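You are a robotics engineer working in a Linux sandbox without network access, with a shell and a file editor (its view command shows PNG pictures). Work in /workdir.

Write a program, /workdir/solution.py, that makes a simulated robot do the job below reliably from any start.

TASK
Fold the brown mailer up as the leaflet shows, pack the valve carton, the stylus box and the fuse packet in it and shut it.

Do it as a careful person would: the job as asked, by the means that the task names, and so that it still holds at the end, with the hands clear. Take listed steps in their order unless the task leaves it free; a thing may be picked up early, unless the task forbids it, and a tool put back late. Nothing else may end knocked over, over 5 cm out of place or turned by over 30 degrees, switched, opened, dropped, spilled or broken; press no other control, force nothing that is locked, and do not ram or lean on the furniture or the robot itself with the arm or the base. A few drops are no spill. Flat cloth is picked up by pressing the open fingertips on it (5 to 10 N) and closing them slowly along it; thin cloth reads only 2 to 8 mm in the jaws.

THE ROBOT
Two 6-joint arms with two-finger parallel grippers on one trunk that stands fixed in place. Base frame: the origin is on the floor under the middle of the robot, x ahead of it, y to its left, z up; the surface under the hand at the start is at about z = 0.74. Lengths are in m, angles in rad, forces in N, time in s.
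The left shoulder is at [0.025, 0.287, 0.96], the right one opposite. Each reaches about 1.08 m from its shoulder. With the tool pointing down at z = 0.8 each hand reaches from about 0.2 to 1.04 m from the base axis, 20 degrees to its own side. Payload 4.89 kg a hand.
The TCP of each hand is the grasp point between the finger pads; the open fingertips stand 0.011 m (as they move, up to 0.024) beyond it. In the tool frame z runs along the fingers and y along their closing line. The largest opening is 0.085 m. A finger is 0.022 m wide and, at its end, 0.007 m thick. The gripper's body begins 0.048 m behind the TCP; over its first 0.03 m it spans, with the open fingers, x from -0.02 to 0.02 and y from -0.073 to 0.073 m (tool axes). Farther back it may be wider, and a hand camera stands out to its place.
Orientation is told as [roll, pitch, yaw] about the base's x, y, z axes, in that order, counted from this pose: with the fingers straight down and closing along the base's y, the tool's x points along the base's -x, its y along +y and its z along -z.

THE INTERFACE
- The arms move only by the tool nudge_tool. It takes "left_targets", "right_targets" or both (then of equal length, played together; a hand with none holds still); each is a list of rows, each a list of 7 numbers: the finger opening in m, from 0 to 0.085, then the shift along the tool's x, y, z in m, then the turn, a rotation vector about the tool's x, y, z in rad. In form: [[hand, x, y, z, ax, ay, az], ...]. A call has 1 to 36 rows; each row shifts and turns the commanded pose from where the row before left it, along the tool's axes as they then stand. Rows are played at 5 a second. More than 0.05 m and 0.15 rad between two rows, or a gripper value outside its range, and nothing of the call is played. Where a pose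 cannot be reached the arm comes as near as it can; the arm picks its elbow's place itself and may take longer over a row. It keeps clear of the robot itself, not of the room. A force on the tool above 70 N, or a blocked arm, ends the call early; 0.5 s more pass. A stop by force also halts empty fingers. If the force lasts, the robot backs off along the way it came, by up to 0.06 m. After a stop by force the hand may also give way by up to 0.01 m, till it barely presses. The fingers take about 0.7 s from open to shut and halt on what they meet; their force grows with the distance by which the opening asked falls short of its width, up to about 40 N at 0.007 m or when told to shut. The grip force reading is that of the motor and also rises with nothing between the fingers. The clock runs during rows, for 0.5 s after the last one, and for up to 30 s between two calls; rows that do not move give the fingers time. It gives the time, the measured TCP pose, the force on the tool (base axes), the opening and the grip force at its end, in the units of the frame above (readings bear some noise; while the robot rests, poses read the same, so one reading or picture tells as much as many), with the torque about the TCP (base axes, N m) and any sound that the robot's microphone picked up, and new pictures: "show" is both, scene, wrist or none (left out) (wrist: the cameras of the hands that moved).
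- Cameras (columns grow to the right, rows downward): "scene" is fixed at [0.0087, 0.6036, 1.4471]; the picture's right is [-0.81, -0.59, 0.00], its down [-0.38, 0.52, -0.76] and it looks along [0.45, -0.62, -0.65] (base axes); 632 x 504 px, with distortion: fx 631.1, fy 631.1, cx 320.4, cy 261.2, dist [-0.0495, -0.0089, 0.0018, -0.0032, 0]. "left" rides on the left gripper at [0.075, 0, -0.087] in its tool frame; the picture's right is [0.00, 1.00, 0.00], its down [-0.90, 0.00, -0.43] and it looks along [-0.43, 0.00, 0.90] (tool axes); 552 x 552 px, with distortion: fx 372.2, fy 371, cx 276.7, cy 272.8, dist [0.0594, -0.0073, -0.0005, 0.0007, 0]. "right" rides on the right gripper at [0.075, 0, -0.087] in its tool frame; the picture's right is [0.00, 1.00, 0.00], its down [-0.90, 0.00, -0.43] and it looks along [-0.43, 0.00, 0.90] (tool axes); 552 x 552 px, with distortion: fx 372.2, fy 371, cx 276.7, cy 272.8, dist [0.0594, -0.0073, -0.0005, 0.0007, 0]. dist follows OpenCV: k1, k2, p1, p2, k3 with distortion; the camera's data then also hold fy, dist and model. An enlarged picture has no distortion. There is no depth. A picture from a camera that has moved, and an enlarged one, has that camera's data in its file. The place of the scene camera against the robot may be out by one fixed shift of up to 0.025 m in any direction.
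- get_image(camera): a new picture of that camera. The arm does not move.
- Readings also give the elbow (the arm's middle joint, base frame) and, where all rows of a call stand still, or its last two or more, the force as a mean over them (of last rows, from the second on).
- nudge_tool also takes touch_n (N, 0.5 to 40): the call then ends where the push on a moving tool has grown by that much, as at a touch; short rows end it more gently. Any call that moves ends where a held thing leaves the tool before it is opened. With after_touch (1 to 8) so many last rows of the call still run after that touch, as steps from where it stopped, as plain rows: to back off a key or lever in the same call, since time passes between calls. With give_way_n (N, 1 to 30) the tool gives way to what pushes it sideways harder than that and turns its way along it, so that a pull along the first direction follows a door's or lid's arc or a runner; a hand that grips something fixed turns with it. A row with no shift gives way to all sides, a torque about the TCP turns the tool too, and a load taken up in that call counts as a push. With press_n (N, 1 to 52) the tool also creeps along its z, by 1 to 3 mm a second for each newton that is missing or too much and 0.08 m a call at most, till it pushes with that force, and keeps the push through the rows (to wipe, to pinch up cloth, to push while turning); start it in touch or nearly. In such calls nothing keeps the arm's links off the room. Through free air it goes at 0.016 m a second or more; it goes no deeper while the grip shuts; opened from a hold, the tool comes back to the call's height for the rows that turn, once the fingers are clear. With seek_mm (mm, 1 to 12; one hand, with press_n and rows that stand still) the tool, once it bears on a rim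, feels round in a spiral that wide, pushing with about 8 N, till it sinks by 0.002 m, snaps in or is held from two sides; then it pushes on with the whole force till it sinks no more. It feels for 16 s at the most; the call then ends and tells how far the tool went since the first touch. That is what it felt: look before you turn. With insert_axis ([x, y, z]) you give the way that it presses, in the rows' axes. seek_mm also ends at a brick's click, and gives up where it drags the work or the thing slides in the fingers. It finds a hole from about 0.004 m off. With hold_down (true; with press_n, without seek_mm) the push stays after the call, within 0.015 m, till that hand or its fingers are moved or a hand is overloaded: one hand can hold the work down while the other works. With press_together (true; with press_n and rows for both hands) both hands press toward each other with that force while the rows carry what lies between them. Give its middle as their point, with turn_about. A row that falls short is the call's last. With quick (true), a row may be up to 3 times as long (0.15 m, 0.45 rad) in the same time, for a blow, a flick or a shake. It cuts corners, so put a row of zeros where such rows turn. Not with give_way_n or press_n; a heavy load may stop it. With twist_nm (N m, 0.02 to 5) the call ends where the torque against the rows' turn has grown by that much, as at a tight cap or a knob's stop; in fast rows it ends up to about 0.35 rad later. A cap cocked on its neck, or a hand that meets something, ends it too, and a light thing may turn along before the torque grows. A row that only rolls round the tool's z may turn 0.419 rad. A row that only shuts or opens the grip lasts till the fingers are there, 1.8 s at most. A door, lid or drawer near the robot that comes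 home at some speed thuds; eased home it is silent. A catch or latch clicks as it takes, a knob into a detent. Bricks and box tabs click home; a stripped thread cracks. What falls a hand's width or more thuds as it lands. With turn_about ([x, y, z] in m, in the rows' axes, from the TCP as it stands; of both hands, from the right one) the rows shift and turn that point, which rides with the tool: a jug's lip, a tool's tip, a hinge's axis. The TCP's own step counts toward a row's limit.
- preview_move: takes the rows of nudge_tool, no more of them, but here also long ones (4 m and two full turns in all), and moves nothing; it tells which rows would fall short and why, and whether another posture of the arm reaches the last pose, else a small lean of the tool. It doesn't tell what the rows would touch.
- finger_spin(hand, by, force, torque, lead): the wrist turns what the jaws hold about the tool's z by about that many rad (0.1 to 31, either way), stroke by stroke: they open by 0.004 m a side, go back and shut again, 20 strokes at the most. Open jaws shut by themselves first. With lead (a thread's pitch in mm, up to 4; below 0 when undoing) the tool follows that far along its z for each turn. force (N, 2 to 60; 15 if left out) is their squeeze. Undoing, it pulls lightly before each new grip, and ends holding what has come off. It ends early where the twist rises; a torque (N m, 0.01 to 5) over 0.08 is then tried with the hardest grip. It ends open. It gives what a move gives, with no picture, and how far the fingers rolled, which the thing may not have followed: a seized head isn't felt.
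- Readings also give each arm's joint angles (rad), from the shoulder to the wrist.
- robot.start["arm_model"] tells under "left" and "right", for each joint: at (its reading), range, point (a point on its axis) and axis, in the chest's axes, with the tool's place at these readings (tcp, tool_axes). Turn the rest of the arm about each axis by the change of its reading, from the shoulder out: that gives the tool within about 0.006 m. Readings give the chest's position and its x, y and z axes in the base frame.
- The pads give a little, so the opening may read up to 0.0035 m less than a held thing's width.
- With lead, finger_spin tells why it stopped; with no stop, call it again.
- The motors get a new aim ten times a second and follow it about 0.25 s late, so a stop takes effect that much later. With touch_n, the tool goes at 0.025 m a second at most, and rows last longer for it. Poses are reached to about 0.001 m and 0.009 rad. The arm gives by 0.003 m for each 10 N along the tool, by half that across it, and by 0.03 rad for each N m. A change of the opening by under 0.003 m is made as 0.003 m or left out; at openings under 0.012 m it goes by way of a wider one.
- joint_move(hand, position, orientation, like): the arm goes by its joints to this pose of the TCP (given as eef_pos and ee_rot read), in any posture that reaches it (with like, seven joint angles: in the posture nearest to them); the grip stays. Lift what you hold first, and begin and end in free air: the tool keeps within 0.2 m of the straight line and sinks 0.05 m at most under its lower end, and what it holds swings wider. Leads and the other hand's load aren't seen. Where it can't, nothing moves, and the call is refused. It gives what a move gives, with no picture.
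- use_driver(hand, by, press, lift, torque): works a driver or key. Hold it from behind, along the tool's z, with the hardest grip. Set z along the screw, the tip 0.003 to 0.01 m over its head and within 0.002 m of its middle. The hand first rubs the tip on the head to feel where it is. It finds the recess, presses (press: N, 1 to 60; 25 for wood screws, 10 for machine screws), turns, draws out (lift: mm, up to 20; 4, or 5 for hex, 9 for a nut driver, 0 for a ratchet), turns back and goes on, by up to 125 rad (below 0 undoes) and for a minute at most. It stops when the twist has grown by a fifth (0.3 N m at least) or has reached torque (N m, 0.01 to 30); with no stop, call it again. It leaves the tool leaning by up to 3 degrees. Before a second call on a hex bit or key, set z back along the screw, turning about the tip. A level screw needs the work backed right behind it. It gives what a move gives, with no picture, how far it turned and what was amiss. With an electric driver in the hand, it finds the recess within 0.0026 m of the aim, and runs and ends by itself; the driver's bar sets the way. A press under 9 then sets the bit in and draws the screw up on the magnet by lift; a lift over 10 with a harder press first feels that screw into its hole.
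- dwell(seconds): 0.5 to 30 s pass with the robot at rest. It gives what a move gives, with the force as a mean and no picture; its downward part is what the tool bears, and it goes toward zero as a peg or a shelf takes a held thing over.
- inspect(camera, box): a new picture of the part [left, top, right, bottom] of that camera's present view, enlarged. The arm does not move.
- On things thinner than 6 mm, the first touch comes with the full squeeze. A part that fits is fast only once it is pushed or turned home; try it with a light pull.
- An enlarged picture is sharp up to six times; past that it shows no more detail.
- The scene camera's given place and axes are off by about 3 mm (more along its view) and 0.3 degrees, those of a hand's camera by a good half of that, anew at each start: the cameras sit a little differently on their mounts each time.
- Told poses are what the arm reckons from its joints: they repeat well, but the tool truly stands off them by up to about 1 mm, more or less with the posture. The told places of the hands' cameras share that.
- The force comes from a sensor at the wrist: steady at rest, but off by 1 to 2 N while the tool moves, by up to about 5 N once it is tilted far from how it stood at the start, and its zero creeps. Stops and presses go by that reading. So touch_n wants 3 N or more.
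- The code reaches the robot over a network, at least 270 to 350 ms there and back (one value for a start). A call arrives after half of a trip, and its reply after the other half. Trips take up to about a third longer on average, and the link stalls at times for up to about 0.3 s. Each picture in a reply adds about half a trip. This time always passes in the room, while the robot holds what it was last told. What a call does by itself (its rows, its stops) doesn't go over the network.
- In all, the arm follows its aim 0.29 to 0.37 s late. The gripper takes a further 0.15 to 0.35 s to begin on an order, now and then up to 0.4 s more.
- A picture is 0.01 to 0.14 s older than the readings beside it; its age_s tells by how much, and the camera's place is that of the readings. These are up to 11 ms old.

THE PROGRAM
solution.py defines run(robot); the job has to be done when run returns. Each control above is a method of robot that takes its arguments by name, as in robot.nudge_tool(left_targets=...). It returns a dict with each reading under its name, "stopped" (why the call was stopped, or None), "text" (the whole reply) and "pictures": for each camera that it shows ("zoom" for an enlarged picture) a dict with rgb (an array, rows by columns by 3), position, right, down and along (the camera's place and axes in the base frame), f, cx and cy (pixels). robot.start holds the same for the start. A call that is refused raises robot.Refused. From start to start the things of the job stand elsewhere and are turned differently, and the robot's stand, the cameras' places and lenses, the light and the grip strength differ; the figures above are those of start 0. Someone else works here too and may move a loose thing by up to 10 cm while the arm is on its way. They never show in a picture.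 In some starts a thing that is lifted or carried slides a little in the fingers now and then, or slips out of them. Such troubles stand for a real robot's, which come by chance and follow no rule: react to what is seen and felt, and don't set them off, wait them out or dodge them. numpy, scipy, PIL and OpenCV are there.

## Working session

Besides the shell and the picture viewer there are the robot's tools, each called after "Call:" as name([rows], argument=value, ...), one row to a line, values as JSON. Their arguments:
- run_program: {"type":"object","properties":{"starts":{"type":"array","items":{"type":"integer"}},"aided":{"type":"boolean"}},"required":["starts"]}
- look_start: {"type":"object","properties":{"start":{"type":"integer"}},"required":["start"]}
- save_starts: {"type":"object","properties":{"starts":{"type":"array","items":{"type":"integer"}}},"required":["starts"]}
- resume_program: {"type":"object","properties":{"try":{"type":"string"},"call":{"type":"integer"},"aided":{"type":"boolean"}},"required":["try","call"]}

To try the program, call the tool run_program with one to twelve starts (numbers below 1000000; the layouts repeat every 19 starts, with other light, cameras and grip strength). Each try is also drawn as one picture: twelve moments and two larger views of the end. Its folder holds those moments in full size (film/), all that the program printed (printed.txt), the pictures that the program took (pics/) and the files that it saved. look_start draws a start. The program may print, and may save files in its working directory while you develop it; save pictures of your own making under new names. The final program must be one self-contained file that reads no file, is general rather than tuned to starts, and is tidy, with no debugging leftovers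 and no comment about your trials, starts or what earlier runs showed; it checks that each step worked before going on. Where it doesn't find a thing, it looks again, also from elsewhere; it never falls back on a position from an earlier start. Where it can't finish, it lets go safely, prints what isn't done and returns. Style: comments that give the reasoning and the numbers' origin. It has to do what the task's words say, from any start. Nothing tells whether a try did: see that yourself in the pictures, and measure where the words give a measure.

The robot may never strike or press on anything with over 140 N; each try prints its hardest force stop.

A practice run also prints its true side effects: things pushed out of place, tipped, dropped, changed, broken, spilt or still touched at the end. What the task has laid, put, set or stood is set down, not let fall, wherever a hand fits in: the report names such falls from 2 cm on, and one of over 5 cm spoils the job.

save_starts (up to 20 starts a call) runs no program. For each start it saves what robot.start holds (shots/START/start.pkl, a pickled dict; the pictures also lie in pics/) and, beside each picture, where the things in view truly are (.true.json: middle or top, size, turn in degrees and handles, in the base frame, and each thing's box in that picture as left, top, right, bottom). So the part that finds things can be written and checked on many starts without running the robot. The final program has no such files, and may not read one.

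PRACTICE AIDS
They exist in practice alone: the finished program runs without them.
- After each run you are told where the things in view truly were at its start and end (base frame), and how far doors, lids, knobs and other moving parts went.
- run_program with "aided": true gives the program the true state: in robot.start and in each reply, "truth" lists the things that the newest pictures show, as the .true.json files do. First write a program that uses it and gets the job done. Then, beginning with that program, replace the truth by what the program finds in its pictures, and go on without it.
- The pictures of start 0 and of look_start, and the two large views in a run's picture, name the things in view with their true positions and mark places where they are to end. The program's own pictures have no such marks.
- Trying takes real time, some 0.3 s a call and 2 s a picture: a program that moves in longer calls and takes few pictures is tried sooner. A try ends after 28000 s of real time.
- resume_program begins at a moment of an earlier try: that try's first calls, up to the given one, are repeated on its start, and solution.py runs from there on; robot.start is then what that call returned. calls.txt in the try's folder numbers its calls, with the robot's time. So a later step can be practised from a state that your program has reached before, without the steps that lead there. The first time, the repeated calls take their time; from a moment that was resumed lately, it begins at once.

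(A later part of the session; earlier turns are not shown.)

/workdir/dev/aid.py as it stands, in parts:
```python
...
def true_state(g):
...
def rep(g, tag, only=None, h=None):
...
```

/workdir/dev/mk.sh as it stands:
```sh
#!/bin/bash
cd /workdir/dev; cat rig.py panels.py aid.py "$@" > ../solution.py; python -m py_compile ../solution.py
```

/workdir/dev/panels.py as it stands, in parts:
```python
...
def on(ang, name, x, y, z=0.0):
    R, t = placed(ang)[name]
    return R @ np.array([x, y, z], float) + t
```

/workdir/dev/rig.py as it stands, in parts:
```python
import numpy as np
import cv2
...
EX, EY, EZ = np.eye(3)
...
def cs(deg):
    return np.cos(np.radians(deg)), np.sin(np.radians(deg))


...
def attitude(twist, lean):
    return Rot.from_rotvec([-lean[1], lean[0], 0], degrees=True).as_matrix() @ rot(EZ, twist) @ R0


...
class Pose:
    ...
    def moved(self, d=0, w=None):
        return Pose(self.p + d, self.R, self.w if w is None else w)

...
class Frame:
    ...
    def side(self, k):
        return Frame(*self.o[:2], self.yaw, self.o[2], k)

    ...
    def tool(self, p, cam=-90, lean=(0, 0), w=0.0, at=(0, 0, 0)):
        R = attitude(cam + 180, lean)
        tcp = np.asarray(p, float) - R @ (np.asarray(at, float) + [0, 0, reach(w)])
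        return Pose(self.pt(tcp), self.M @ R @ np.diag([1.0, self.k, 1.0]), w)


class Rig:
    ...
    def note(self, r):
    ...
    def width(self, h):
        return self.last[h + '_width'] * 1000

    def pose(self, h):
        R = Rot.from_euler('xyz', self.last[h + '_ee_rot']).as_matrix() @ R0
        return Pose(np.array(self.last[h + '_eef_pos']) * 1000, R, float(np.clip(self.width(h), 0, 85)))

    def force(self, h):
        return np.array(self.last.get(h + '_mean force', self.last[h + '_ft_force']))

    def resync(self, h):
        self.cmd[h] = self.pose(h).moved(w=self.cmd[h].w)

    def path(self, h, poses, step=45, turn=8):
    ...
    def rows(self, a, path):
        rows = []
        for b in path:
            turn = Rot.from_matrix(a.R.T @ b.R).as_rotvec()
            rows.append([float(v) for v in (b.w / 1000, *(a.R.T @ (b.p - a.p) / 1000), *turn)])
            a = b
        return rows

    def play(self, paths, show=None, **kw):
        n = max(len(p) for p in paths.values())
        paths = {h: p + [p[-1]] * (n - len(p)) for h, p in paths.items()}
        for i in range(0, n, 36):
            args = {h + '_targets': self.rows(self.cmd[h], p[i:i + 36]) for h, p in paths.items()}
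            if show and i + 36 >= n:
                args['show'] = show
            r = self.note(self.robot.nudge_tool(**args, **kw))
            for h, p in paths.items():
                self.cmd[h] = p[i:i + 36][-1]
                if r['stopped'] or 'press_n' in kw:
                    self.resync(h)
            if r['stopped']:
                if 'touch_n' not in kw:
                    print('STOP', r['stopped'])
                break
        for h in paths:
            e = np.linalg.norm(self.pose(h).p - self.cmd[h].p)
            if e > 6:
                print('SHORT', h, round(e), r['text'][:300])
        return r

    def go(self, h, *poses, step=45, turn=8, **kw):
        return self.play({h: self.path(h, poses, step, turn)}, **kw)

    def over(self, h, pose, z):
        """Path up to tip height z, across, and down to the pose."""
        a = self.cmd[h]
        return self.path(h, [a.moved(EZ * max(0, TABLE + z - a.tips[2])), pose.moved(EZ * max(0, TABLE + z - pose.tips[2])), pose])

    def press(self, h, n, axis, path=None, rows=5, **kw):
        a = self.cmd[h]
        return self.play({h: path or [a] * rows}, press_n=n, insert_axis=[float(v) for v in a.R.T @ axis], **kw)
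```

Call:
resume_program(try="016_start12", call=6, aided=true)

```text
start 12: the program ran to its end; ended at 72 s after 27 calls; force stops 0; side effects: spares box is still touched; spares box lid is still touched; spares box right dust is still touched; picture: runs/017_start12/film.png
truly, at the start (base frame, m): brown mailer middle [0.411, -0.024, 0.741], turned -92.0 degrees; valve carton middle [0.623, 0.198, 0.752], turned 164.0 degrees; brown mailer inside top [0.415, -0.024, 0.743], turned -92.0 degrees; stylus box middle [0.527, -0.221, 0.749], turned -169.0 degrees; fuse packet middle [0.425, -0.3, 0.748], turned 42.0 degrees; brown mailer left back ear middle [0.494, 0.08, 0.741], turned to 0.0 degrees (shut 90.0, open 0.0); brown mailer left lid wing middle [0.575, 0.068, 0.741], turned to 0.0 degrees (shut 90.0, open 0.0); brown mailer left inner wall middle [0.418, 0.157, 0.741], turned to -0.0 degrees (shut 90.0, open 0.0); brown mailer left wall top middle [0.417, 0.125, 0.741], turned to -0.0 degrees (shut 90.0, open 0.0); brown mailer left outer wall middle [0.416, 0.093, 0.741], turned to -0.0 degrees (shut 90.0, open 0.0); brown mailer right inner wall middle [0.405, -0.206, 0.741], turned to -0.0 degrees (shut 90.0, open 0.0); brown mailer right lid wing middle [0.567, -0.128, 0.741], turned to 0.0 degrees (shut 90.0, open 0.0); brown mailer back wall middle [0.492, -0.027, 0.741], turned to -0.0 degrees (shut 90.0, open 0.0); brown mailer lid middle [0.571, -0.03, 0.741], turned to -0.0 degrees (shut 90.0, open 0.0); brown mailer right back ear middle [0.486, -0.135, 0.741], turned to 0.0 degrees (shut 90.0, open 0.0); brown mailer right wall top middle [0.406, -0.174, 0.741], turned to -0.0 degrees (shut 90.0, open 0.0)
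truly, at the end (base frame, m): brown mailer middle [0.412, -0.024, 0.741], turned -92.0 degrees; valve carton middle [0.623, 0.198, 0.752], turned 164.0 degrees; brown mailer inside top [0.416, -0.025, 0.743], turned -92.0 degrees; stylus box middle [0.527, -0.221, 0.749], turned -169.0 degrees; fuse packet middle [0.425, -0.3, 0.748], turned 42.0 degrees; brown mailer right lid wing middle [0.568, -0.128, 0.742], turned to 0.4 degrees (shut 90.0, open 0.0); brown mailer back wall middle [0.492, -0.027, 0.741], turned to 0.0 degrees (shut 90.0, open 0.0); brown mailer front wall middle [0.331, -0.022, 0.742], turned to 0.1 degrees (shut 90.0, open 0.0); brown mailer lid middle [0.571, -0.03, 0.742], turned to 0.2 degrees (shut 90.0, open 0.0); brown mailer right back ear middle [0.487, -0.135, 0.741], turned to 0.0 degrees (shut 90.0, open 0.0); brown mailer right outer wall middle [0.407, -0.142, 0.742], turned to 0.1 degrees (shut 90.0, open 0.0); brown mailer tuck flap middle [0.646, -0.033, 0.742], turned to 0.0 degrees (shut 90.0, open 0.0); brown mailer right front ear middle [0.329, -0.129, 0.742], turned to 0.0 degrees (shut 90.0, open 0.0); brown mailer left outer wall middle [0.416, 0.093, 0.742], turned to 0.0 degrees (shut 90.0, open 0.0); brown mailer right wall top middle [0.406, -0.174, 0.742], turned to -0.0 degrees (shut 90.0, open 0.0); brown mailer left back ear middle [0.494, 0.08, 0.741], turned to 0.0 degrees (shut 90.0, open 0.0)
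truly, parts that move: brown mailer left back ear turns from 90 (shut) to 0 (open) degrees: 0 at the start, 0 to 0 on the way, 0 at the end; brown mailer left lid wing turns from 90 (shut) to 0 (open) degrees: 0 at the start, 0 to 0 on the way, 0 at the end; brown mailer left inner wall turns from 90 (shut) to 0 (open) degrees: -0 at the start, -0 to -0 on the way, -0 at the end; brown mailer left wall top turns from 90 (shut) to 0 (open) degrees: -0 at the start, -0 to -0 on the way, -0 at the end; brown mailer left outer wall turns from 90 (shut) to 0 (open) degrees: -0 at the start, -0 to -0 on the way, 0 at the end; brown mailer right inner wall turns from 90 (shut) to 0 (open) degrees: -0 at the start, -0 to -0 on the way, -0 at the end; brown mailer right lid wing turns from 90 (shut) to 0 (open) degrees: 0 at the start, 0 to 0.5 on the way, 0.4 at the end; brown mailer back wall turns from 90 (shut) to 0 (open) degrees: -0 at the start, -0 to 0.2 on the way, 0 at the end
lean 4 dz 0.6
 1.5 n 1.9 z 0.5 Fn 0.2 Fz 0.4 w50.5 
 -0.5 n -0.1 z 0.5 Fn 0.3 Fz 0.8 w50.5 
 -2 n -0.5 z 0.3 Fn 2.5 Fz 1.3 w50.8 
 -3.5 n -1.4 z 0.2 Fn 5.2 Fz 0.6 w51.6 
 -5 n -1.7 z 0.2 Fn 6.7 Fz 0.4 w52.1 
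lean 4 dz -0.8
 1.5 n 2.7 z -0.3 Fn 2.1 Fz 3.8 w51.3 
 -0.5 n 1.3 z -0.3 Fn 2.1 Fz 3.7 w51.3 
 -2 n -0.4 z 0.0 Fn 2.2 Fz 3.7 w51.3 
 -3.5 n -1.3 z -0.5 Fn 5.3 Fz 2.8 w51.6 
 -5 n -1.6 z -0.5 Fn 6.5 Fz 2.7 w52.1 
lean 8 dz -0.8
 1.5 n 3.1 z -0.2 Fn 2.5 Fz 4.6 w51.3 
 -0.5 n 0.8 z -0.3 Fn 2.2 Fz 4.2 w51.3 
 -2 n -0.3 z -0.1 Fn 2.1 Fz 4.3 w51.3 
 -3.5 n -1.3 z -0.2 Fn 4.6 Fz 1.2 w51.6 
 -5 n -1.8 z -0.3 Fn 6.3 Fz 0.6 w52.1 
lean 2.8 dz -0.8
 1.5 n 3.0 z 0.1 Fn 2.0 Fz 3.6 w50.8 
 -0.5 n 1.5 z 0.2 Fn 2.2 Fz 3.9 w50.8 
 -2 n -0.1 z -0.0 Fn 2.7 Fz 4.1 w50.8 
 -3.5 n -0.8 z 0.1 Fn 6.2 Fz 1.3 w51.6 
 -5 n -1.4 z 0.3 Fn 8.9 Fz 1.1 w52.1
```

```bash
cd /workdir; cat > dev/g3.py <<'E'

def run(robot):
    g = Rig(robot)
    g.note(robot.get_image(camera='right'))
    F, _ = true_state(g); S = F.side(1); h = S.near
    n = np.array([0.35, 0.937, 0])
    cam = -np.degrees(np.arctan2(n[0], n[1]))
    def wing(t, out=0, dz=0, lean=4, inward=0):
        c, s = cs(t)
        r = 196.2 - 51.5 - inward
        return S.tool(np.array([96, 51.5 + r * c, r * s + dz]) + n * out, cam, n[:2] * lean, 50, at=(0, -25, 0))
    g.cmd[h].w = 50
    def st(tag, ref):
        d = (g.pose(h).p - ref.p) @ S.M; f = g.force(h) @ S.M
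        rep(g, f'{tag} n {d @ n:.1f} z {d[2]:.1f} Fn {f @ n:.1f} Fz {f[2]:.1f} w{g.width(h):.1f}', 'b lid Rlidw')
    g.go(h, wing(0, 6, 4), wing(0, 6, 4), wing(0, 5, 0), step=3)
    p = wing(0, -4.5, 0)
    g.go(h, p, p, p, step=2); st('pre', wing(0))
    def P(t):
        return wing(t, -np.interp(t, [0, 12, 20, 30, 45], [4.5, 5, 8, 15, 20]), 0, np.interp(t, [0, 2, 16], [4, 4, 25]))
    last = 0
    for t in (4, 8, 12, 16, 20, 25, 30, 40, 60):
        g.go(h, *[P(u) for u in np.linspace(last, t, 4)[1:]]); st(f'B{t}', P(t)); last = t
    g.go(h, P(50), P(40), P(30), P(25), wing(25, 30, 0, 15), step=10); st('rel', wing(0))
E
dev/mk.sh g3.py
```

```text
(no output)
```

Call:
resume_program(try="016_start12", call=6, aided=true)

```text
start 12: the program ran to its end; ended at 43 s after 13 calls; force stops 0; side effects: spares box is still touched; picture: runs/018_start12/film.png
truly, at the start (base frame, m): brown mailer middle [0.411, -0.024, 0.741], turned -92.0 degrees; valve carton middle [0.623, 0.198, 0.752], turned 164.0 degrees; brown mailer inside top [0.415, -0.024, 0.743], turned -92.0 degrees; stylus box middle [0.527, -0.221, 0.749], turned -169.0 degrees; fuse packet middle [0.425, -0.3, 0.748], turned 42.0 degrees; brown mailer left back ear middle [0.494, 0.08, 0.741], turned to 0.0 degrees (shut 90.0, open 0.0); brown mailer left lid wing middle [0.575, 0.068, 0.741], turned to 0.0 degrees (shut 90.0, open 0.0); brown mailer left inner wall middle [0.418, 0.157, 0.741], turned to -0.0 degrees (shut 90.0, open 0.0); brown mailer left wall top middle [0.417, 0.125, 0.741], turned to -0.0 degrees (shut 90.0, open 0.0); brown mailer left outer wall middle [0.416, 0.093, 0.741], turned to -0.0 degrees (shut 90.0, open 0.0); brown mailer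 right inner wall middle [0.405, -0.206, 0.741], turned to -0.0 degrees (shut 90.0, open 0.0); brown mailer right lid wing middle [0.567, -0.128, 0.741], turned to 0.0 degrees (shut 90.0, open 0.0); brown mailer back wall middle [0.492, -0.027, 0.741], turned to -0.0 degrees (shut 90.0, open 0.0); brown mailer lid middle [0.571, -0.03, 0.741], turned to -0.0 degrees (shut 90.0, open 0.0); brown mailer right back ear middle [0.486, -0.135, 0.741], turned to 0.0 degrees (shut 90.0, open 0.0); brown mailer right wall top middle [0.406, -0.174, 0.741], turned to -0.0 degrees (shut 90.0, open 0.0)
truly, at the end (base frame, m): brown mailer middle [0.411, -0.024, 0.741], turned -92.0 degrees; valve carton middle [0.623, 0.198, 0.752], turned 164.0 degrees; brown mailer inside top [0.415, -0.024, 0.743], turned -92.0 degrees; stylus box middle [0.527, -0.221, 0.749], turned -169.0 degrees; fuse packet middle [0.425, -0.3, 0.748], turned 42.0 degrees; brown mailer right lid wing middle [0.567, -0.128, 0.752], turned to 0.7 degrees (shut 90.0, open 0.0); brown mailer back wall middle [0.492, -0.027, 0.741], turned to 0.0 degrees (shut 90.0, open 0.0); brown mailer front wall middle [0.331, -0.021, 0.742], turned to 0.1 degrees (shut 90.0, open 0.0); brown mailer right outer wall middle [0.407, -0.142, 0.742], turned to 0.0 degrees (shut 90.0, open 0.0); brown mailer tuck flap middle [0.643, -0.033, 0.767], turned to -0.0 degrees (shut 90.0, open 0.0); brown mailer right back ear middle [0.487, -0.134, 0.741], turned to 0.0 degrees (shut 90.0, open 0.0); brown mailer right front ear middle [0.329, -0.129, 0.742], turned to 0.0 degrees (shut 90.0, open 0.0); brown mailer lid middle [0.57, -0.03, 0.751], turned to 11.5 degrees (shut 90.0, open 0.0); brown mailer left outer wall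 middle [0.416, 0.093, 0.742], turned to 0.0 degrees (shut 90.0, open 0.0); brown mailer right wall top middle [0.406, -0.174, 0.742], turned to -0.0 degrees (shut 90.0, open 0.0); brown mailer left back ear middle [0.494, 0.08, 0.741], turned to 0.0 degrees (shut 90.0, open 0.0)
truly, parts that move: brown mailer left back ear turns from 90 (shut) to 0 (open) degrees: 0 at the start, 0 to 0 on the way, 0 at the end; brown mailer left lid wing turns from 90 (shut) to 0 (open) degrees: 0 at the start, 0 to 0 on the way, 0 at the end; brown mailer left inner wall turns from 90 (shut) to 0 (open) degrees: -0 at the start, -0 to -0 on the way, -0 at the end; brown mailer left wall top turns from 90 (shut) to 0 (open) degrees: -0 at the start, -0 to -0 on the way, -0 at the end; brown mailer left outer wall turns from 90 (shut) to 0 (open) degrees: -0 at the start, -0 to -0 on the way, 0 at the end; brown mailer right inner wall turns from 90 (shut) to 0 (open) degrees: -0 at the start, -0 to -0 on the way, -0 at the end; brown mailer right lid wing turns from 90 (shut) to 0 (open) degrees: 0 at the start, 0 to 7.8 on the way, 0.7 at the end; brown mailer back wall turns from 90 (shut) to 0 (open) degrees: -0 at the start, -0 to 11.9 on the way, 0 at the end
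[3] pre n -1.5 z -0.3 Fn 6.6 Fz 0.3 w52.1: Rlidw=-0 b=0 lid=-0
[4] B4 n 2.9 z -0.7 Fn 6.0 Fz 0.2 w52.1: Rlidw=2 b=2 lid=2
[5] B8 n 2.6 z -0.2 Fn 5.8 Fz 0.2 w51.6: Rlidw=3 b=5 lid=4
[6] B12 n 2.6 z -0.2 Fn 5.2 Fz 0.1 w51.6: Rlidw=5 b=7 lid=6
[7] B16 n 3.2 z 0.0 Fn 6.3 Fz 0.1 w52.1: Rlidw=6 b=10 lid=9
[8] B20 n 4.3 z 0.2 Fn 8.2 Fz 1.3 w52.4: Rlidw=8 b=12 lid=12
[9] B25 n 5.0 z 0.7 Fn 10.4 Fz 3.2 w53.2: Rlidw=8 b=12 lid=22
[10] B30 n 4.4 z 0.8 Fn 8.5 Fz 3.1 w52.4: Rlidw=6 b=8 lid=36
[11] B40 n 0.9 z -0.3 Fn 0.1 Fz 0.6 w50.5: Rlidw=1 b=0 lid=12
[12] B60 n 0.7 z -1.4 Fn -0.1 Fz 0.5 w50.5: Rlidw=1 b=0 lid=12
[13] rel n 23.3 z 64.7 Fn -0.0 Fz 0.8 w50.5: Rlidw=1 b=0 lid=12
```

```bash
cd /workdir; python - <<'E'
s=open('dev/g3.py').read()
s=s.replace("p = wing(0, -4.5, 0)","p = wing(0, -3.5, 0)")
s=s.replace("-np.interp(t, [0, 12, 20, 30, 45], [4.5, 5, 8, 15, 20]), 0, np.interp(t, [0, 2, 16], [4, 4, 25])","-3.5, 0, np.interp(t, [0, 2, 16], [4, 4, 8])")
s=s.replace("(4, 8, 12, 16, 20, 25, 30, 40, 60)","(8, 16, 24, 32, 40, 48, 56)")
s=s.replace("P(50), P(40), P(30), P(25), wing(25, 30, 0, 15)","wing(56, 30, 0, 8)")
open('dev/g4.py','w').write(s)
E
dev/mk.sh g4.py
```

```text
(no output)
```

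Call:
resume_program(try="016_start12", call=6, aided=true)

```text
start 12: the program ran to its end; ended at 36 s after 11 calls; force stops 0; side effects: spares box is still touched; picture: runs/019_start12/film.png
truly, at the start (base frame, m): brown mailer middle [0.411, -0.024, 0.741], turned -92.0 degrees; valve carton middle [0.623, 0.198, 0.752], turned 164.0 degrees; brown mailer inside top [0.415, -0.024, 0.743], turned -92.0 degrees; stylus box middle [0.527, -0.221, 0.749], turned -169.0 degrees; fuse packet middle [0.425, -0.3, 0.748], turned 42.0 degrees; brown mailer left back ear middle [0.494, 0.08, 0.741], turned to 0.0 degrees (shut 90.0, open 0.0); brown mailer left lid wing middle [0.575, 0.068, 0.741], turned to 0.0 degrees (shut 90.0, open 0.0); brown mailer left inner wall middle [0.418, 0.157, 0.741], turned to -0.0 degrees (shut 90.0, open 0.0); brown mailer left wall top middle [0.417, 0.125, 0.741], turned to -0.0 degrees (shut 90.0, open 0.0); brown mailer left outer wall middle [0.416, 0.093, 0.741], turned to -0.0 degrees (shut 90.0, open 0.0); brown mailer right inner wall middle [0.405, -0.206, 0.741], turned to -0.0 degrees (shut 90.0, open 0.0); brown mailer right lid wing middle [0.567, -0.128, 0.741], turned to 0.0 degrees (shut 90.0, open 0.0); brown mailer back wall middle [0.492, -0.027, 0.741], turned to -0.0 degrees (shut 90.0, open 0.0); brown mailer lid middle [0.571, -0.03, 0.741], turned to -0.0 degrees (shut 90.0, open 0.0); brown mailer right back ear middle [0.486, -0.135, 0.741], turned to 0.0 degrees (shut 90.0, open 0.0); brown mailer right wall top middle [0.406, -0.174, 0.741], turned to -0.0 degrees (shut 90.0, open 0.0)
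truly, at the end (base frame, m): brown mailer middle [0.412, -0.024, 0.741], turned -92.0 degrees; valve carton middle [0.623, 0.198, 0.752], turned 164.0 degrees; brown mailer inside top [0.416, -0.025, 0.743], turned -92.0 degrees; stylus box middle [0.527, -0.221, 0.749], turned -169.0 degrees; fuse packet middle [0.425, -0.3, 0.748], turned 42.0 degrees; brown mailer back wall middle [0.492, -0.027, 0.742], turned to 0.1 degrees (shut 90.0, open 0.0); brown mailer front wall middle [0.331, -0.021, 0.742], turned to 0.1 degrees (shut 90.0, open 0.0); brown mailer right outer wall middle [0.407, -0.142, 0.741], turned to 0.0 degrees (shut 90.0, open 0.0); brown mailer right back ear middle [0.487, -0.135, 0.742], turned to 0.0 degrees (shut 90.0, open 0.0); brown mailer right front ear middle [0.329, -0.129, 0.742], turned to 0.0 degrees (shut 90.0, open 0.0); brown mailer left outer wall middle [0.416, 0.093, 0.742], turned to 0.0 degrees (shut 90.0, open 0.0); brown mailer right wall top middle [0.406, -0.174, 0.742], turned to -0.0 degrees (shut 90.0, open 0.0); brown mailer right lid wing middle [0.568, -0.128, 0.742], turned to 0.8 degrees (shut 90.0, open 0.0); brown mailer left back ear middle [0.494, 0.08, 0.742], turned to 0.0 degrees (shut 90.0, open 0.0); brown mailer left front ear middle [0.336, 0.086, 0.742], turned to 0.0 degrees (shut 90.0, open 0.0); brown mailer lid middle [0.571, -0.03, 0.742], turned to 0.6 degrees (shut 90.0, open 0.0)
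truly, parts that move: brown mailer left back ear turns from 90 (shut) to 0 (open) degrees: 0 at the start, 0 to 0 on the way, 0 at the end; brown mailer left lid wing turns from 90 (shut) to 0 (open) degrees: 0 at the start, 0 to 0 on the way, 0 at the end; brown mailer left inner wall turns from 90 (shut) to 0 (open) degrees: -0 at the start, -0 to -0 on the way, -0 at the end; brown mailer left wall top turns from 90 (shut) to 0 (open) degrees: -0 at the start, -0 to -0 on the way, -0 at the end; brown mailer left outer wall turns from 90 (shut) to 0 (open) degrees: -0 at the start, -0 to -0 on the way, 0 at the end; brown mailer right inner wall turns from 90 (shut) to 0 (open) degrees: -0 at the start, -0 to -0 on the way, -0 at the end; brown mailer right lid wing turns from 90 (shut) to 0 (open) degrees: 0 at the start, 0 to 4.8 on the way, 0.8 at the end; brown mailer back wall turns from 90 (shut) to 0 (open) degrees: -0 at the start, -0 to 10.2 on the way, 0.1 at the end
[3] pre n -1.2 z 0.0 Fn 4.9 Fz 0.8 w51.6: Rlidw=0 b=0 lid=-0
[4] B8 n 1.8 z -0.1 Fn 4.8 Fz -0.1 w51.6: Rlidw=3 b=5 lid=4
[5] B16 n 1.4 z -0.3 Fn 4.4 Fz 0.3 w51.3: Rlidw=5 b=10 lid=8
[6] B24 n 0.5 z -0.3 Fn 0.5 Fz 0.1 w50.5: Rlidw=1 b=0 lid=1
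[7] B32 n 0.5 z -0.1 Fn 0.3 Fz 0.0 w50.5: Rlidw=1 b=0 lid=1
[8] B40 n 0.7 z 0.1 Fn 0.1 Fz 0.3 w50.5: Rlidw=1 b=0 lid=1
[9] B48 n 0.6 z -0.3 Fn -0.5 Fz 0.4 w50.5: Rlidw=1 b=0 lid=1
[10] B56 n 0.8 z -0.1 Fn 0.0 Fz 0.4 w50.5: Rlidw=1 b=0 lid=1
[11] rel n -28.0 z 121.4 Fn -0.4 Fz 0.2 w50.5: Rlidw=1 b=0 lid=1
```

```bash
cd /workdir; cat > dev/h1.py <<'E'

def hold(g, h, pose_at, z=150):
    g.play({h: g.over(h, pose_at(14), z)})
    g.go(h, pose_at(4), step=4)
    g.press(h, 35, -EZ, rows=6, hold_down=True)


def state(g):
    F, ang = true_state(g)
    return F.side(1), ang


def prise(g, S, h, edge, n, cam, to, z=150, preload=6.0):
    """edge(deg): the edge's underside at this angle. n: outward normal."""
    n = np.array(n, float)
    y = attitude(cam + 180, (0, 0))[:, 1] @ n
    def at(t, out, dz):
        return S.tool(edge(t) + n * out + EZ * dz, cam, n[:2] * 3.5, 50, at=(0, 25 * np.sign(y), 0))
    a = at(0, 7, 8)
    g.play({h: g.over(h, a, z) + [a] * 2})
    g.go(h, at(0, 7, -5), touch_n=4, step=2)
    dz = g.pose(h).p[2] - at(0, 7, 0).p[2] - 0.3
    p = at(0, -preload, dz)
    g.go(h, at(0, 6, dz), p, p, step=4)
    f0 = g.force(h) @ S.M @ n
    p = at(to, -preload, dz)
    g.play({h: [at(t, -preload, dz) for t in np.linspace(0, to, 7)[1:]]})
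    f1 = g.force(h) @ S.M @ n
    rep(g, f'prise dz {dz:.1f} F {f0:.1f} {f1:.1f}')
    g.go(h, at(to, 25, dz))
    rep(g, 'rest')


def back_wall(g):
    S, ang = state(g); h = S.near
    hold(g, S.far, lambda z: S.tool([10, 0, z], 180, (-25, 0), 50, at=(11, 0, 0)))
    n = np.array([0.35, 0.937, 0])
    prise(g, S, h, lambda t: on({'lid': t}, 'lid', 96, 196.2, -T / 2), n, -20.5, 28)
    S, ang = state(g)
    def push(t, lid, d, lam, out=0):
        a = {'back wall': t, 'lid': lid}
        E = on(a, 'lid', 96, 200, -T / 2)
        c, s = cs(max(t + lid, 90 - lam))
        return S.tool(E - d * np.array([0, c, s]) + EY * out, 0, (0, lam), 50, at=(0, -25, 0))
    set_ = ang['lid']
    g.go(h, push(0, set_, 6, 20, 20), push(0, set_, 6, 20, 3), step=15)
    def P(t):
        return push(t, set_ + min(9, t * 0.6), np.interp(t, [0, 15, 45], [6, 10, 20]), np.interp(t, [0, 10, 40, 80], [20, 30, 25, 5]))
    last = 0
    for t in (10, 20, 35, 55, 80):
        g.go(h, *[P(u) for u in np.linspace(last, t, 5)[1:]]); rep(g, f'B{t}', h=h); last = t
    g.go(h, P(70), P(60), P(50), P(40), P(30), show='wrist'); rep(g, 'rest')
    S, ang = state(g)
    hold(g, S.far, lambda z: S.tool([-150, 0, z], 180, (-15, 0), 50, at=(11, 0, 0)), 70)
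    set_ = ang['lid']
    def P(t):
        return push(t, set_ + 9, 20, np.interp(t, [40, 80, 120], [25, 5, 0]))
    last = 30
    for t in (100, 130, 145, 156):
        g.go(h, *[P(u) for u in np.arange(last, t, 7)[1:]], P(t), P(t)); rep(g, f'B{t}', h=h); last = t
    g.go(h, *[P(u) for u in np.arange(150, 62, -8)], show='wrist'); rep(g, 'rest')


def run(robot):
    g = Rig(robot)
    F, _ = true_state(g)
    g.play({'left': g.path('left', [F.tool([-150, 50, 300], -90, (0, -20), 50)]), 'right': g.path('right', [F.tool([150, 50, 300], -90, (0, -20), 50)])}, show='both')
    rep(g, 'start')
    back_wall(g)
E
dev/mk.sh h1.py
```

```text
(no output)
```

Call:
run_program(starts=[12], aided=true)

```text
start 12: the program ran to its end; ended at 65 s after 25 calls; force stops 0; side effects: spares box left roll is still touched; picture: runs/020_start12/film.png
truly, at the start (base frame, m): brown mailer middle [0.411, -0.024, 0.741], turned -92.0 degrees; valve carton middle [0.623, 0.198, 0.752], turned 164.0 degrees; brown mailer inside top [0.415, -0.024, 0.743], turned -92.0 degrees; stylus box middle [0.527, -0.221, 0.749], turned -169.0 degrees; fuse packet middle [0.425, -0.3, 0.748], turned 42.0 degrees; brown mailer left back ear middle [0.494, 0.08, 0.741], turned to 0.0 degrees (shut 90.0, open 0.0); brown mailer left lid wing middle [0.575, 0.068, 0.741], turned to 0.0 degrees (shut 90.0, open 0.0); brown mailer left inner wall middle [0.418, 0.157, 0.741], turned to -0.0 degrees (shut 90.0, open 0.0); brown mailer left wall top middle [0.417, 0.125, 0.741], turned to -0.0 degrees (shut 90.0, open 0.0); brown mailer left outer wall middle [0.416, 0.093, 0.741], turned to -0.0 degrees (shut 90.0, open 0.0); brown mailer right inner wall middle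 [0.405, -0.206, 0.741], turned to -0.0 degrees (shut 90.0, open 0.0); brown mailer right lid wing middle [0.567, -0.128, 0.741], turned to 0.0 degrees (shut 90.0, open 0.0); brown mailer back wall middle [0.492, -0.027, 0.741], turned to -0.0 degrees (shut 90.0, open 0.0); brown mailer lid middle [0.571, -0.03, 0.741], turned to -0.0 degrees (shut 90.0, open 0.0); brown mailer right back ear middle [0.486, -0.135, 0.741], turned to 0.0 degrees (shut 90.0, open 0.0); brown mailer right wall top middle [0.406, -0.174, 0.741], turned to -0.0 degrees (shut 90.0, open 0.0)
truly, at the end (base frame, m): brown mailer middle [0.411, -0.024, 0.742], turned -92.0 degrees; valve carton middle [0.623, 0.198, 0.752], turned 164.0 degrees; brown mailer inside top [0.415, -0.024, 0.743], turned -92.0 degrees; stylus box middle [0.527, -0.221, 0.749], turned -169.0 degrees; brown mailer left wall top middle [0.417, 0.125, 0.741], turned to 0.0 degrees (shut 90.0, open 0.0); brown mailer left outer wall middle [0.416, 0.093, 0.741], turned to -0.1 degrees (shut 90.0, open 0.0); brown mailer left inner wall middle [0.418, 0.157, 0.741], turned to 0.2 degrees (shut 90.0, open 0.0); brown mailer left front ear middle [0.337, 0.086, 0.742], turned to 0.0 degrees (shut 90.0, open 0.0); brown mailer left back ear middle [0.495, 0.08, 0.742], turned to 0.0 degrees (shut 90.0, open 0.0); brown mailer right back ear middle [0.486, -0.135, 0.742], turned to 0.0 degrees (shut 90.0, open 0.0); brown mailer right outer wall middle [0.407, -0.142, 0.742], turned to 0.0 degrees (shut 90.0, open 0.0); brown mailer right wall top middle [0.406, -0.174, 0.742], turned to -0.0 degrees (shut 90.0, open 0.0); brown mailer left lid wing middle [0.573, 0.068, 0.755], turned to -0.0 degrees (shut 90.0, open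 0.0); brown mailer front wall middle [0.331, -0.021, 0.742], turned to 0.1 degrees (shut 90.0, open 0.0); brown mailer back wall middle [0.492, -0.027, 0.742], turned to -0.0 degrees (shut 90.0, open 0.0); brown mailer right lid wing middle [0.565, -0.128, 0.755], turned to 0.8 degrees (shut 90.0, open 0.0)
truly, parts that move: brown mailer left back ear turns from 90 (shut) to 0 (open) degrees: 0 at the start, 0 to 0 on the way, 0 at the end; brown mailer left lid wing turns from 90 (shut) to 0 (open) degrees: 0 at the start, 0 to 0 on the way, -0 at the end; brown mailer left inner wall turns from 90 (shut) to 0 (open) degrees: -0 at the start, -0 to 0.2 on the way, 0.2 at the end; brown mailer left wall top turns from 90 (shut) to 0 (open) degrees: -0 at the start, -0 to 0.1 on the way, 0 at the end; brown mailer left outer wall turns from 90 (shut) to 0 (open) degrees: -0 at the start, -0.1 to -0 on the way, -0.1 at the end; brown mailer right inner wall turns from 90 (shut) to 0 (open) degrees: -0 at the start, -0 to -0 on the way, -0 at the end; brown mailer right lid wing turns from 90 (shut) to 0 (open) degrees: 0 at the start, -0.3 to 7.3 on the way, 0.8 at the end; brown mailer back wall turns from 90 (shut) to 0 (open) degrees: -0 at the start, -0 to 11.4 on the way, -0 at the end
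[1] start: 
[8] prise dz -0.4 F 10.3 11.3: Rlidw=7 b=9 lid=13
[9] rest: 
SHORT right 7 time_s: 27.4
left_eef_pos: [0.4111, -0.0356, 0.7645]
left_ee_rot: [-0.007, -0.445, -1.608]
left_ft_force: [-3.6, 1.1, 34.5]
left_still pressing with: 35
left_moment: [-0.08, 0.45, 0.04]
left_width: 0.0548
left_finger_force: 10.2
left_joint angles: [0.508, 0.559, 0.0, 2.162, 2.925, 1.173, -1.061]
lef
[11] B10: b=7 lid=6 F[0 7 2]
[12] B20: Rlidw=4 b=11 lid=16 F[1 9 4]
[13] B35: Rlidw=5 b=7 lid=46 F[1 4 2]
[14] B55: lid=15 F[ 0 -1  0]
[15] B80: lid=15 F[0 0 0]
[16] rest: lid=15
STOP stopped in row 2 (left hand): the held thing left the tool; the commanded pose is now the measured one
[21] B100:  F[0 0 0]
[22] B130:  F[0 0 1]
[23] B145:  F[0 0 1]
[24] B156:  F[0 0 1]
[25] rest:
```

```bash
cd /workdir; python - <<'E'
s=open('dev/rig.py').read()
old=s[s.index("    def play("):s.index("    def go(")]
new='''    def play(self, paths, show=None, **kw):
        n = max(len(p) for p in paths.values())
        paths = {h: p + [p[-1]] * (n - len(p)) for h, p in paths.items()}
        for i in range(0, n, 36):
            args = {h + '_targets': self.rows(self.cmd[h], p[i:i + 36]) for h, p in paths.items()}
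            if show and i + 36 >= n:
                args['show'] = show
            r = self.note(self.robot.nudge_tool(**args, **kw))
            for h, p in paths.items():
                self.cmd[h] = p[i:i + 36][-1]
                if r['stopped'] or 'press_n' in kw:
                    self.resync(h)
            if r['stopped']:
                if 'touch_n' not in kw:
                    print('STOP', r['stopped'])
                break
        for h in paths:
            e = np.linalg.norm(self.pose(h).p - self.cmd[h].p)
            if e > 9:
                print('SHORT', h, round(e), [l for l in r['text'].split('\\n') if 'row' in l][:2])
        return r

'''
s=s.replace(old,new)
open('dev/rig.py','w').write(s)
s=open('dev/h1.py').read()
s=s.replace("""def hold(g, h, pose_at, z=150):
""","""def let_go(g, h):
    g.resync(h)
    a = g.cmd[h]
    g.play({h: [a.moved(w=a.w + 10 * (a.w > 0))] * 2 + [a.moved(EZ * 10, w=a.w + 10 * (a.w > 0))]})


def hold(g, h, pose_at, z=150):
""")
i=s.index("    n = np.array([0.35, 0.937, 0])\n    prise"); j=s.index("    def push(t, lid")
s=s[:i]+"""    def side(t, out, dz=0):
        E = on({'back wall': t, 'lid': min(11, t * 0.7)}, 'lid', 73, 222, -T / 2)
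        return S.tool(E + EX * out + EZ * dz, -90, (np.interp(t, [0, 12, 50], [3.5, 12, 25]), 0), 50, at=(0, -25, 0))
    a = side(0, 7, 8)
    g.play({h: g.over(h, a, 150) + [a] * 2})
    g.go(h, side(0, 7, -5), touch_n=4, step=2)
    dz = g.pose(h).p[2] - side(0, 7, 0).p[2] - 0.3
    p = side(0, -4.5, dz)
    g.go(h, side(0, 6, dz), p, p, step=4); rep(g, f'pre {dz:.1f}', h=h)
    last = 0
    for t in (10, 20, 35, 50, 70):
        g.go(h, *[side(u, -4.5 - u * 0.06, dz) for u in np.linspace(last, t, 5)[1:]]); rep(g, f'S{t}', h=h); last = t
    g.go(h, side(60, -5), side(50, -3), side(40, 0), side(35, 30)); rep(g, 'rest')
    S, ang = state(g)
"""+s[j:]
i=s.index("    set_ = ang['lid']\n    g.go(h, push(0"); j=s.index("    hold(g, S.far, lambda z: S.tool([-150")
s=s[:i]+"    let_go(g, S.far)\n"+s[j:]
s=s.replace("""    last = 30
""","""    t = ang['back wall'] - 4
    g.go(h, push(t, set_, 20, 25, 20).moved(S.M @ [40, 0, 70]), push(t, set_, 20, 25, 20).moved(S.M @ [40, 0, 0]), push(t, set_, 20, 25, 20), push(t, set_, 20, 25, 0))
    last = t
""")
s=s.replace("    set_ = ang['lid']\n    def P","    set_ = ang.get('lid', 0)\n    def P")
open('dev/h2.py','w').write(s)
E
dev/mk.sh h2.py
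```

```text
(no output)
```

Call:
run_program(starts=[12], aided=true)

```text
start 12: the program ran to its end; ended at 57 s after 23 calls; force stops 0; side effects: spares box left dust is still touched; spares box left roll is still touched; picture: runs/021_start12/film.png
truly, at the start (base frame, m): brown mailer middle [0.411, -0.024, 0.741], turned -92.0 degrees; valve carton middle [0.623, 0.198, 0.752], turned 164.0 degrees; brown mailer inside top [0.415, -0.024, 0.743], turned -92.0 degrees; stylus box middle [0.527, -0.221, 0.749], turned -169.0 degrees; fuse packet middle [0.425, -0.3, 0.748], turned 42.0 degrees; brown mailer left back ear middle [0.494, 0.08, 0.741], turned to 0.0 degrees (shut 90.0, open 0.0); brown mailer left lid wing middle [0.575, 0.068, 0.741], turned to 0.0 degrees (shut 90.0, open 0.0); brown mailer left inner wall middle [0.418, 0.157, 0.741], turned to -0.0 degrees (shut 90.0, open 0.0); brown mailer left wall top middle [0.417, 0.125, 0.741], turned to -0.0 degrees (shut 90.0, open 0.0); brown mailer left outer wall middle [0.416, 0.093, 0.741], turned to -0.0 degrees (shut 90.0, open 0.0); brown mailer right inner wall middle [0.405, -0.206, 0.741], turned to -0.0 degrees (shut 90.0, open 0.0); brown mailer right lid wing middle [0.567, -0.128, 0.741], turned to 0.0 degrees (shut 90.0, open 0.0); brown mailer back wall middle [0.492, -0.027, 0.741], turned to -0.0 degrees (shut 90.0, open 0.0); brown mailer lid middle [0.571, -0.03, 0.741], turned to -0.0 degrees (shut 90.0, open 0.0); brown mailer right back ear middle [0.486, -0.135, 0.741], turned to 0.0 degrees (shut 90.0, open 0.0); brown mailer right wall top middle [0.406, -0.174, 0.741], turned to -0.0 degrees (shut 90.0, open 0.0)
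truly, at the end (base frame, m): brown mailer middle [0.412, -0.024, 0.742], turned -91.0 degrees; valve carton middle [0.623, 0.198, 0.752], turned 164.0 degrees; brown mailer inside top [0.416, -0.024, 0.743], turned -91.0 degrees; stylus box middle [0.527, -0.221, 0.749], turned -169.0 degrees; brown mailer left wall top middle [0.416, 0.126, 0.741], turned to 0.0 degrees (shut 90.0, open 0.0); brown mailer left outer wall middle [0.415, 0.094, 0.741], turned to -0.1 degrees (shut 90.0, open 0.0); brown mailer left inner wall middle [0.417, 0.158, 0.742], turned to 0.6 degrees (shut 90.0, open 0.0); brown mailer left back ear middle [0.457, 0.083, 0.767], turned to -1.4 degrees (shut 90.0, open 0.0); brown mailer left lid wing middle [0.412, 0.074, 0.834], turned to -9.6 degrees (shut 90.0, open 0.0); brown mailer left front ear middle [0.336, 0.086, 0.742], turned to 0.1 degrees (shut 90.0, open 0.0); brown mailer right lid wing middle [0.405, -0.122, 0.831], turned to 1.4 degrees (shut 90.0, open 0.0); brown mailer right back ear middle [0.452, -0.132, 0.767], turned to -1.3 degrees (shut 90.0, open 0.0); brown mailer lid middle [0.408, -0.023, 0.831], turned to 22.3 degrees (shut 90.0, open 0.0); brown mailer back wall middle [0.453, -0.024, 0.769], turned to 111.7 degrees (shut 90.0, open 0.0); brown mailer tuck flap middle [0.356, -0.022, 0.885], turned to -0.0 degrees (shut 90.0, open 0.0); brown mailer right outer wall middle [0.41, -0.141, 0.742], turned to 0.1 degrees (shut 90.0, open 0.0)
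truly, parts that move: brown mailer left back ear turns from 90 (shut) to 0 (open) degrees: 0 at the start, -3.3 to 0 on the way, -1.4 at the end; brown mailer left lid wing turns from 90 (shut) to 0 (open) degrees: 0 at the start, -15.5 to 0 on the way, -9.6 at the end; brown mailer left inner wall turns from 90 (shut) to 0 (open) degrees: -0 at the start, -0 to 0.6 on the way, 0.6 at the end; brown mailer left wall top turns from 90 (shut) to 0 (open) degrees: -0 at the start, -0 to 0.5 on the way, 0 at the end; brown mailer left outer wall turns from 90 (shut) to 0 (open) degrees: -0 at the start, -0.9 to -0 on the way, -0.1 at the end; brown mailer right inner wall turns from 90 (shut) to 0 (open) degrees: -0 at the start, -0 to -0 on the way, -0 at the end; brown mailer right lid wing turns from 90 (shut) to 0 (open) degrees: 0 at the start, 0 to 3.2 on the way, 1.4 at the end; brown mailer back wall turns from 90 (shut) to 0 (open) degrees: -0 at the start, -0 to 111.7 on the way, 111.7 at the end
[1] start: 
[7] pre -0.1:  F[6 0 1]
[8] S10: b=10 lid=7 F[ 4 -1 -2]
[9] S20: b=21 lid=10 F[ 3  0 -2]
[10] S35: b=36 lid=10 F[5 0 0]
[11] S50: b=51 lid=9 tuck=-2 F[ 6  1 -2]
[12] S70: b=70 lid=8 tuck=-4 F[ 8  1 -2]
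STOP stopped in row 3 (right hand): the held thing left the tool; the commanded pose is now the measured one
[13] rest: b=25
SHORT left 10 []
SHORT left 12 []
[19] B100: Llidw=-2 lid=7 F[1 1 0]
[20] B130: Llidw=-16 Rlidw=3 lid=7 F[0 1 1]
[21] B145: Lbe=-3 Llidw=-16 Rlidw=3 lid=22 F[1 2 2]
[22] B156: Lbe=-3 Llidw=-16 Rlidw=3 lid=40 F[1 1 3]
[23] rest: Llidw=-10 b=112 lid=22
```

```bash
cd /workdir; python - <<'E'
s=open('dev/rig.py').read()
old=s[s.index("    def play("):s.index("    def go(")]
new='''    def play(self, paths, show=None, carrying=False, **kw):
        n = max(len(p) for p in paths.values())
        paths = {h: p + [p[-1]] * (n - len(p)) for h, p in paths.items()}
        i = 0
        while i < n:
            args = {h + '_targets': self.rows(self.cmd[h], p[i:i + 36]) for h, p in paths.items()}
            if show and i + 36 >= n:
                args['show'] = show
            r = self.note(self.robot.nudge_tool(**args, **kw))
            for h, p in paths.items():
                self.cmd[h] = p[i:i + 36][-1]
                if r['stopped'] or 'press_n' in kw:
                    self.resync(h)
            if not r['stopped']:
                i += 36
            elif 'left the tool' in r['stopped'] and not carrying:
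                print('(resume)')
                done = i + int(re.search(r'row (\\d+)', r['stopped'])[1]) - 1
                paths = {h: self.path(h, p[done:done + 1]) + p[done + 1:] for h, p in paths.items()}
                return self.play(paths, show, **kw)
            else:
                if 'touch_n' not in kw:
                    print('STOP', r['stopped'])
                break
        for h in paths:
            e = np.linalg.norm(self.pose(h).p - self.cmd[h].p)
            if e > 9:
                print('SHORT', h, round(e), self.calls, [l for l in r['text'].split('\\n') if 'row' in l][:2])
        return r

'''
s=s.replace(old,new).replace("import numpy as np","import re\nimport numpy as np")
open('dev/rig.py','w').write(s)
s=open('dev/h2.py').read()
open('dev/lib.py','w').write(s[:s.index("def back_wall")])
E
cat > dev/h3.py <<'E'

def run(robot):
    g = Rig(robot)
    g.note(robot.get_image(camera='left'))
    S, ang = state(g); h = S.near
    g.cmd['left'].w = g.cmd['right'].w = 50
    def side(t, out, dz=0):
        E = on({'back wall': t, 'lid': min(11, t * 0.7)}, 'lid', 73, 222, -T / 2)
        return S.tool(E + EX * out + EZ * dz, -90, (np.interp(t, [0, 12, 50], [3.5, 12, 25]), 0), 50, at=(0, -25, 0))
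    for t in (60, 50, 42, 36, 30):
        g.go(h, side(t, -4 if t > 40 else -1 if t > 33 else 10), step=10); rep(g, f'back {t}', h=h)
    S, ang = state(g)
    let_go(g, S.far)
    hold(g, S.far, lambda z: S.tool([-178, 0, z], 180, (-15, 0), 50, at=(11, 0, 0)), 50)
    def push(t, lid, d, lam, out=0):
        a = {'back wall': t, 'lid': lid}
        E = on(a, 'lid', 96, 200, -T / 2)
        c, s = cs(max(t + lid, 90 - lam))
        return S.tool(E - d * np.array([0, c, s]) + EY * out, 0, (0, lam), 50, at=(0, -25, 0))
    def P(t):
        return push(t, 9, 20, np.interp(t, [40, 80, 120], [25, 5, 0]))
    t = ang['back wall'] - 4
    g.go(h, push(t, 0, 20, 25, 20).moved(S.M @ [50, 0, 20]), push(t, 0, 20, 25, 20), push(t, 0, 20, 25, 0), show='wrist')
    last = t
    for t in (60, 100, 130, 145, 156):
        g.go(h, *[P(u) for u in np.arange(last, t, 7)[1:]], P(t), P(t)); rep(g, f'B{t}', h=h); last = t
    g.go(h, *[P(u) for u in np.arange(150, 62, -8)], show='wrist'); rep(g, 'rest')
E
sed -i 's/panels.py aid.py/panels.py aid.py lib.py/' dev/mk.sh; dev/mk.sh h3.py
```

```text
(no output)
```

Call:
resume_program(try="021_start12", call=12, aided=true)

```text
start 12: the program ran to its end; ended at 65 s after 18 calls; force stops 0; side effects: spares box left inner is still touched; picture: runs/022_start12/film.png
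truly, at the start (base frame, m): brown mailer middle [0.411, -0.024, 0.741], turned -92.0 degrees; valve carton middle [0.623, 0.198, 0.752], turned 164.0 degrees; brown mailer inside top [0.415, -0.024, 0.743], turned -92.0 degrees; stylus box middle [0.527, -0.221, 0.749], turned -169.0 degrees; fuse packet middle [0.425, -0.3, 0.748], turned 42.0 degrees; brown mailer left back ear middle [0.494, 0.08, 0.741], turned to 0.0 degrees (shut 90.0, open 0.0); brown mailer left lid wing middle [0.575, 0.068, 0.741], turned to 0.0 degrees (shut 90.0, open 0.0); brown mailer left inner wall middle [0.418, 0.157, 0.741], turned to -0.0 degrees (shut 90.0, open 0.0); brown mailer left wall top middle [0.417, 0.125, 0.741], turned to -0.0 degrees (shut 90.0, open 0.0); brown mailer left outer wall middle [0.416, 0.093, 0.741], turned to -0.0 degrees (shut 90.0, open 0.0); brown mailer right inner wall middle [0.405, -0.206, 0.741], turned to -0.0 degrees (shut 90.0, open 0.0); brown mailer right lid wing middle [0.567, -0.128, 0.741], turned to 0.0 degrees (shut 90.0, open 0.0); brown mailer back wall middle [0.492, -0.027, 0.741], turned to -0.0 degrees (shut 90.0, open 0.0); brown mailer lid middle [0.571, -0.03, 0.741], turned to -0.0 degrees (shut 90.0, open 0.0); brown mailer right back ear middle [0.486, -0.135, 0.741], turned to 0.0 degrees (shut 90.0, open 0.0); brown mailer right wall top middle [0.406, -0.174, 0.741], turned to -0.0 degrees (shut 90.0, open 0.0)
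truly, at the end (base frame, m): brown mailer middle [0.413, -0.024, 0.742], turned -91.0 degrees; valve carton middle [0.623, 0.198, 0.752], turned 164.0 degrees; brown mailer inside top [0.417, -0.024, 0.743], turned -91.0 degrees; stylus box middle [0.527, -0.221, 0.749], turned -169.0 degrees; fuse packet middle [0.425, -0.3, 0.748], turned 42.0 degrees; brown mailer left inner wall middle [0.416, 0.158, 0.741], turned to 1.0 degrees (shut 90.0, open 0.0); brown mailer left wall top middle [0.415, 0.126, 0.741], turned to -0.9 degrees (shut 90.0, open 0.0); brown mailer right lid wing middle [0.473, -0.122, 0.848], turned to 1.5 degrees (shut 90.0, open 0.0); brown mailer left outer wall middle [0.415, 0.094, 0.742], turned to -0.0 degrees (shut 90.0, open 0.0); brown mailer left back ear middle [0.473, 0.083, 0.768], turned to -1.2 degrees (shut 90.0, open 0.0); brown mailer tuck flap middle [0.47, -0.024, 0.923], turned to 0.5 degrees (shut 90.0, open 0.0); brown mailer lid middle [0.474, -0.024, 0.848], turned to 15.1 degrees (shut 90.0, open 0.0); brown mailer left front ear middle [0.336, 0.085, 0.742], turned to 0.3 degrees (shut 90.0, open 0.0); brown mailer right back ear middle [0.47, -0.132, 0.768], turned to -1.2 degrees (shut 90.0, open 0.0); brown mailer left lid wing middle [0.476, 0.074, 0.848], turned to -0.0 degrees (shut 90.0, open 0.0); brown mailer back wall middle [0.471, -0.024, 0.77], turned to 77.9 degrees (shut 90.0, open 0.0)
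truly, parts that move: brown mailer left back ear turns from 90 (shut) to 0 (open) degrees: 0 at the start, -8.2 to 0 on the way, -1.2 at the end; brown mailer left lid wing turns from 90 (shut) to 0 (open) degrees: 0 at the start, 0 to 0 on the way, -0 at the end; brown mailer left inner wall turns from 90 (shut) to 0 (open) degrees: -0 at the start, -0 to 1.1 on the way, 1 at the end; brown mailer left wall top turns from 90 (shut) to 0 (open) degrees: -0 at the start, -1 to -0 on the way, -0.9 at the end; brown mailer left outer wall turns from 90 (shut) to 0 (open) degrees: -0 at the start, -0.2 to 0.1 on the way, -0 at the end; brown mailer right inner wall turns from 90 (shut) to 0 (open) degrees: -0 at the start, -0 to -0 on the way, -0 at the end; brown mailer right lid wing turns from 90 (shut) to 0 (open) degrees: 0 at the start, 0 to 3.1 on the way, 1.5 at the end; brown mailer back wall turns from 90 (shut) to 0 (open) degrees: -0 at the start, -0 to 77.9 on the way, 77.9 at the end
(resume)
[3] back 60: b=61 lid=6 F[ 3  0 -1]
[4] back 50: b=52 lid=5 F[ 2 -1 -2]
[5] back 42: b=45 lid=4 F[ 3 -1 -1]
[6] back 36: b=30 F[-1  0  0]
[7] back 30: b=30 F[-1  0  1]
SHORT left 10 8 []
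SHORT left 12 9 []
[13] B60: b=62 lid=5 | d 0.6,0.4,0.1 F[0 1 0]
[14] B100: lid=7 F[0 1 0]
[15] B130: lid=7 F[0 1 1]
[16] B145: Lbe=-4 Rlidw=2 lid=19 F[-1  2  2]
[17] B156: Lbe=-8 Rlidw=3 lid=35 F[0 2 3]
[18] rest: b=78 lid=15
```

```bash
cd /workdir; cat dev/t1.py
```

```text
exec(open('base.py').read() + open('box.py').read() + open('model.py').read() + open('coll.py').read())
F = Frame((0.45, 0), -90)
def tool(p, cam, lx=0, ly=0, w=0.0, at=(0,0,0)):
    return F.tool(p, cam, np.hypot(lx, ly), np.degrees(np.arctan2(ly, lx)), w, at)
TIP = np.array([(x, y, 0) for x in (-11, 11) for y in (-7, 7)] + [(x, y, -6) for x in (-8, 8) for y in (-12, 12)], float)
def ear(kx, ky, phi, cam, lx, ly, r=36, z=7):
    c, s = cs(phi); e = np.array([kx * c, -ky * s, 0]); n = np.array([kx * s, ky * c, 0])
    R = F.M.T @ tool([0, 0, 0], cam, lx, ly)[1]
    V = TIP @ R.T
    p = np.array([85 * kx, 51.5 * ky, 0]) + r * e + (T / 2 - (V @ n).min()) * n
    p[2] = z - V[:, 2].min()
    return tool(p, cam, lx, ly)
for ky, name, other in ((1, 'right back ear', 'right front ear'), (-1, 'right front ear', 'right back ear')):
  for oa in (0, 92):
    print(name, 'other', oa)
    for phi in (0, 25, 50, 75, 90, 110, 130, 150, 166):
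        ang = {'front wall': 86, 'back wall': 86, name: phi, other: oa}
        res = []
        for cam in (0, -30, -60, -90):
            for lx in (0, 10, 20, 30, 40):
                for ly in (-25, -12, 0, 12):
                    cl = [c for c in clear(F, ear(1, ky, phi, cam, lx, ly), ang, 4, skip=[(None, 'tip'), (None, 'step')]) if c[1] not in ('table',)]
                    own = [c for c in cl if c[1] == name]
                    sc = min([c[0] for c in cl if c[1] != name] + [10 + 3 * c[0] for c in own])
                    res.append((round(min(sc, 12)), cam, lx, ly))
        res.sort(reverse=True)
        print(' ', phi, res[0][0], [r[1:] for r in res if r[0] >= min(res[0][0] - 1, 9)][:14])
    if ky == 1: break
```

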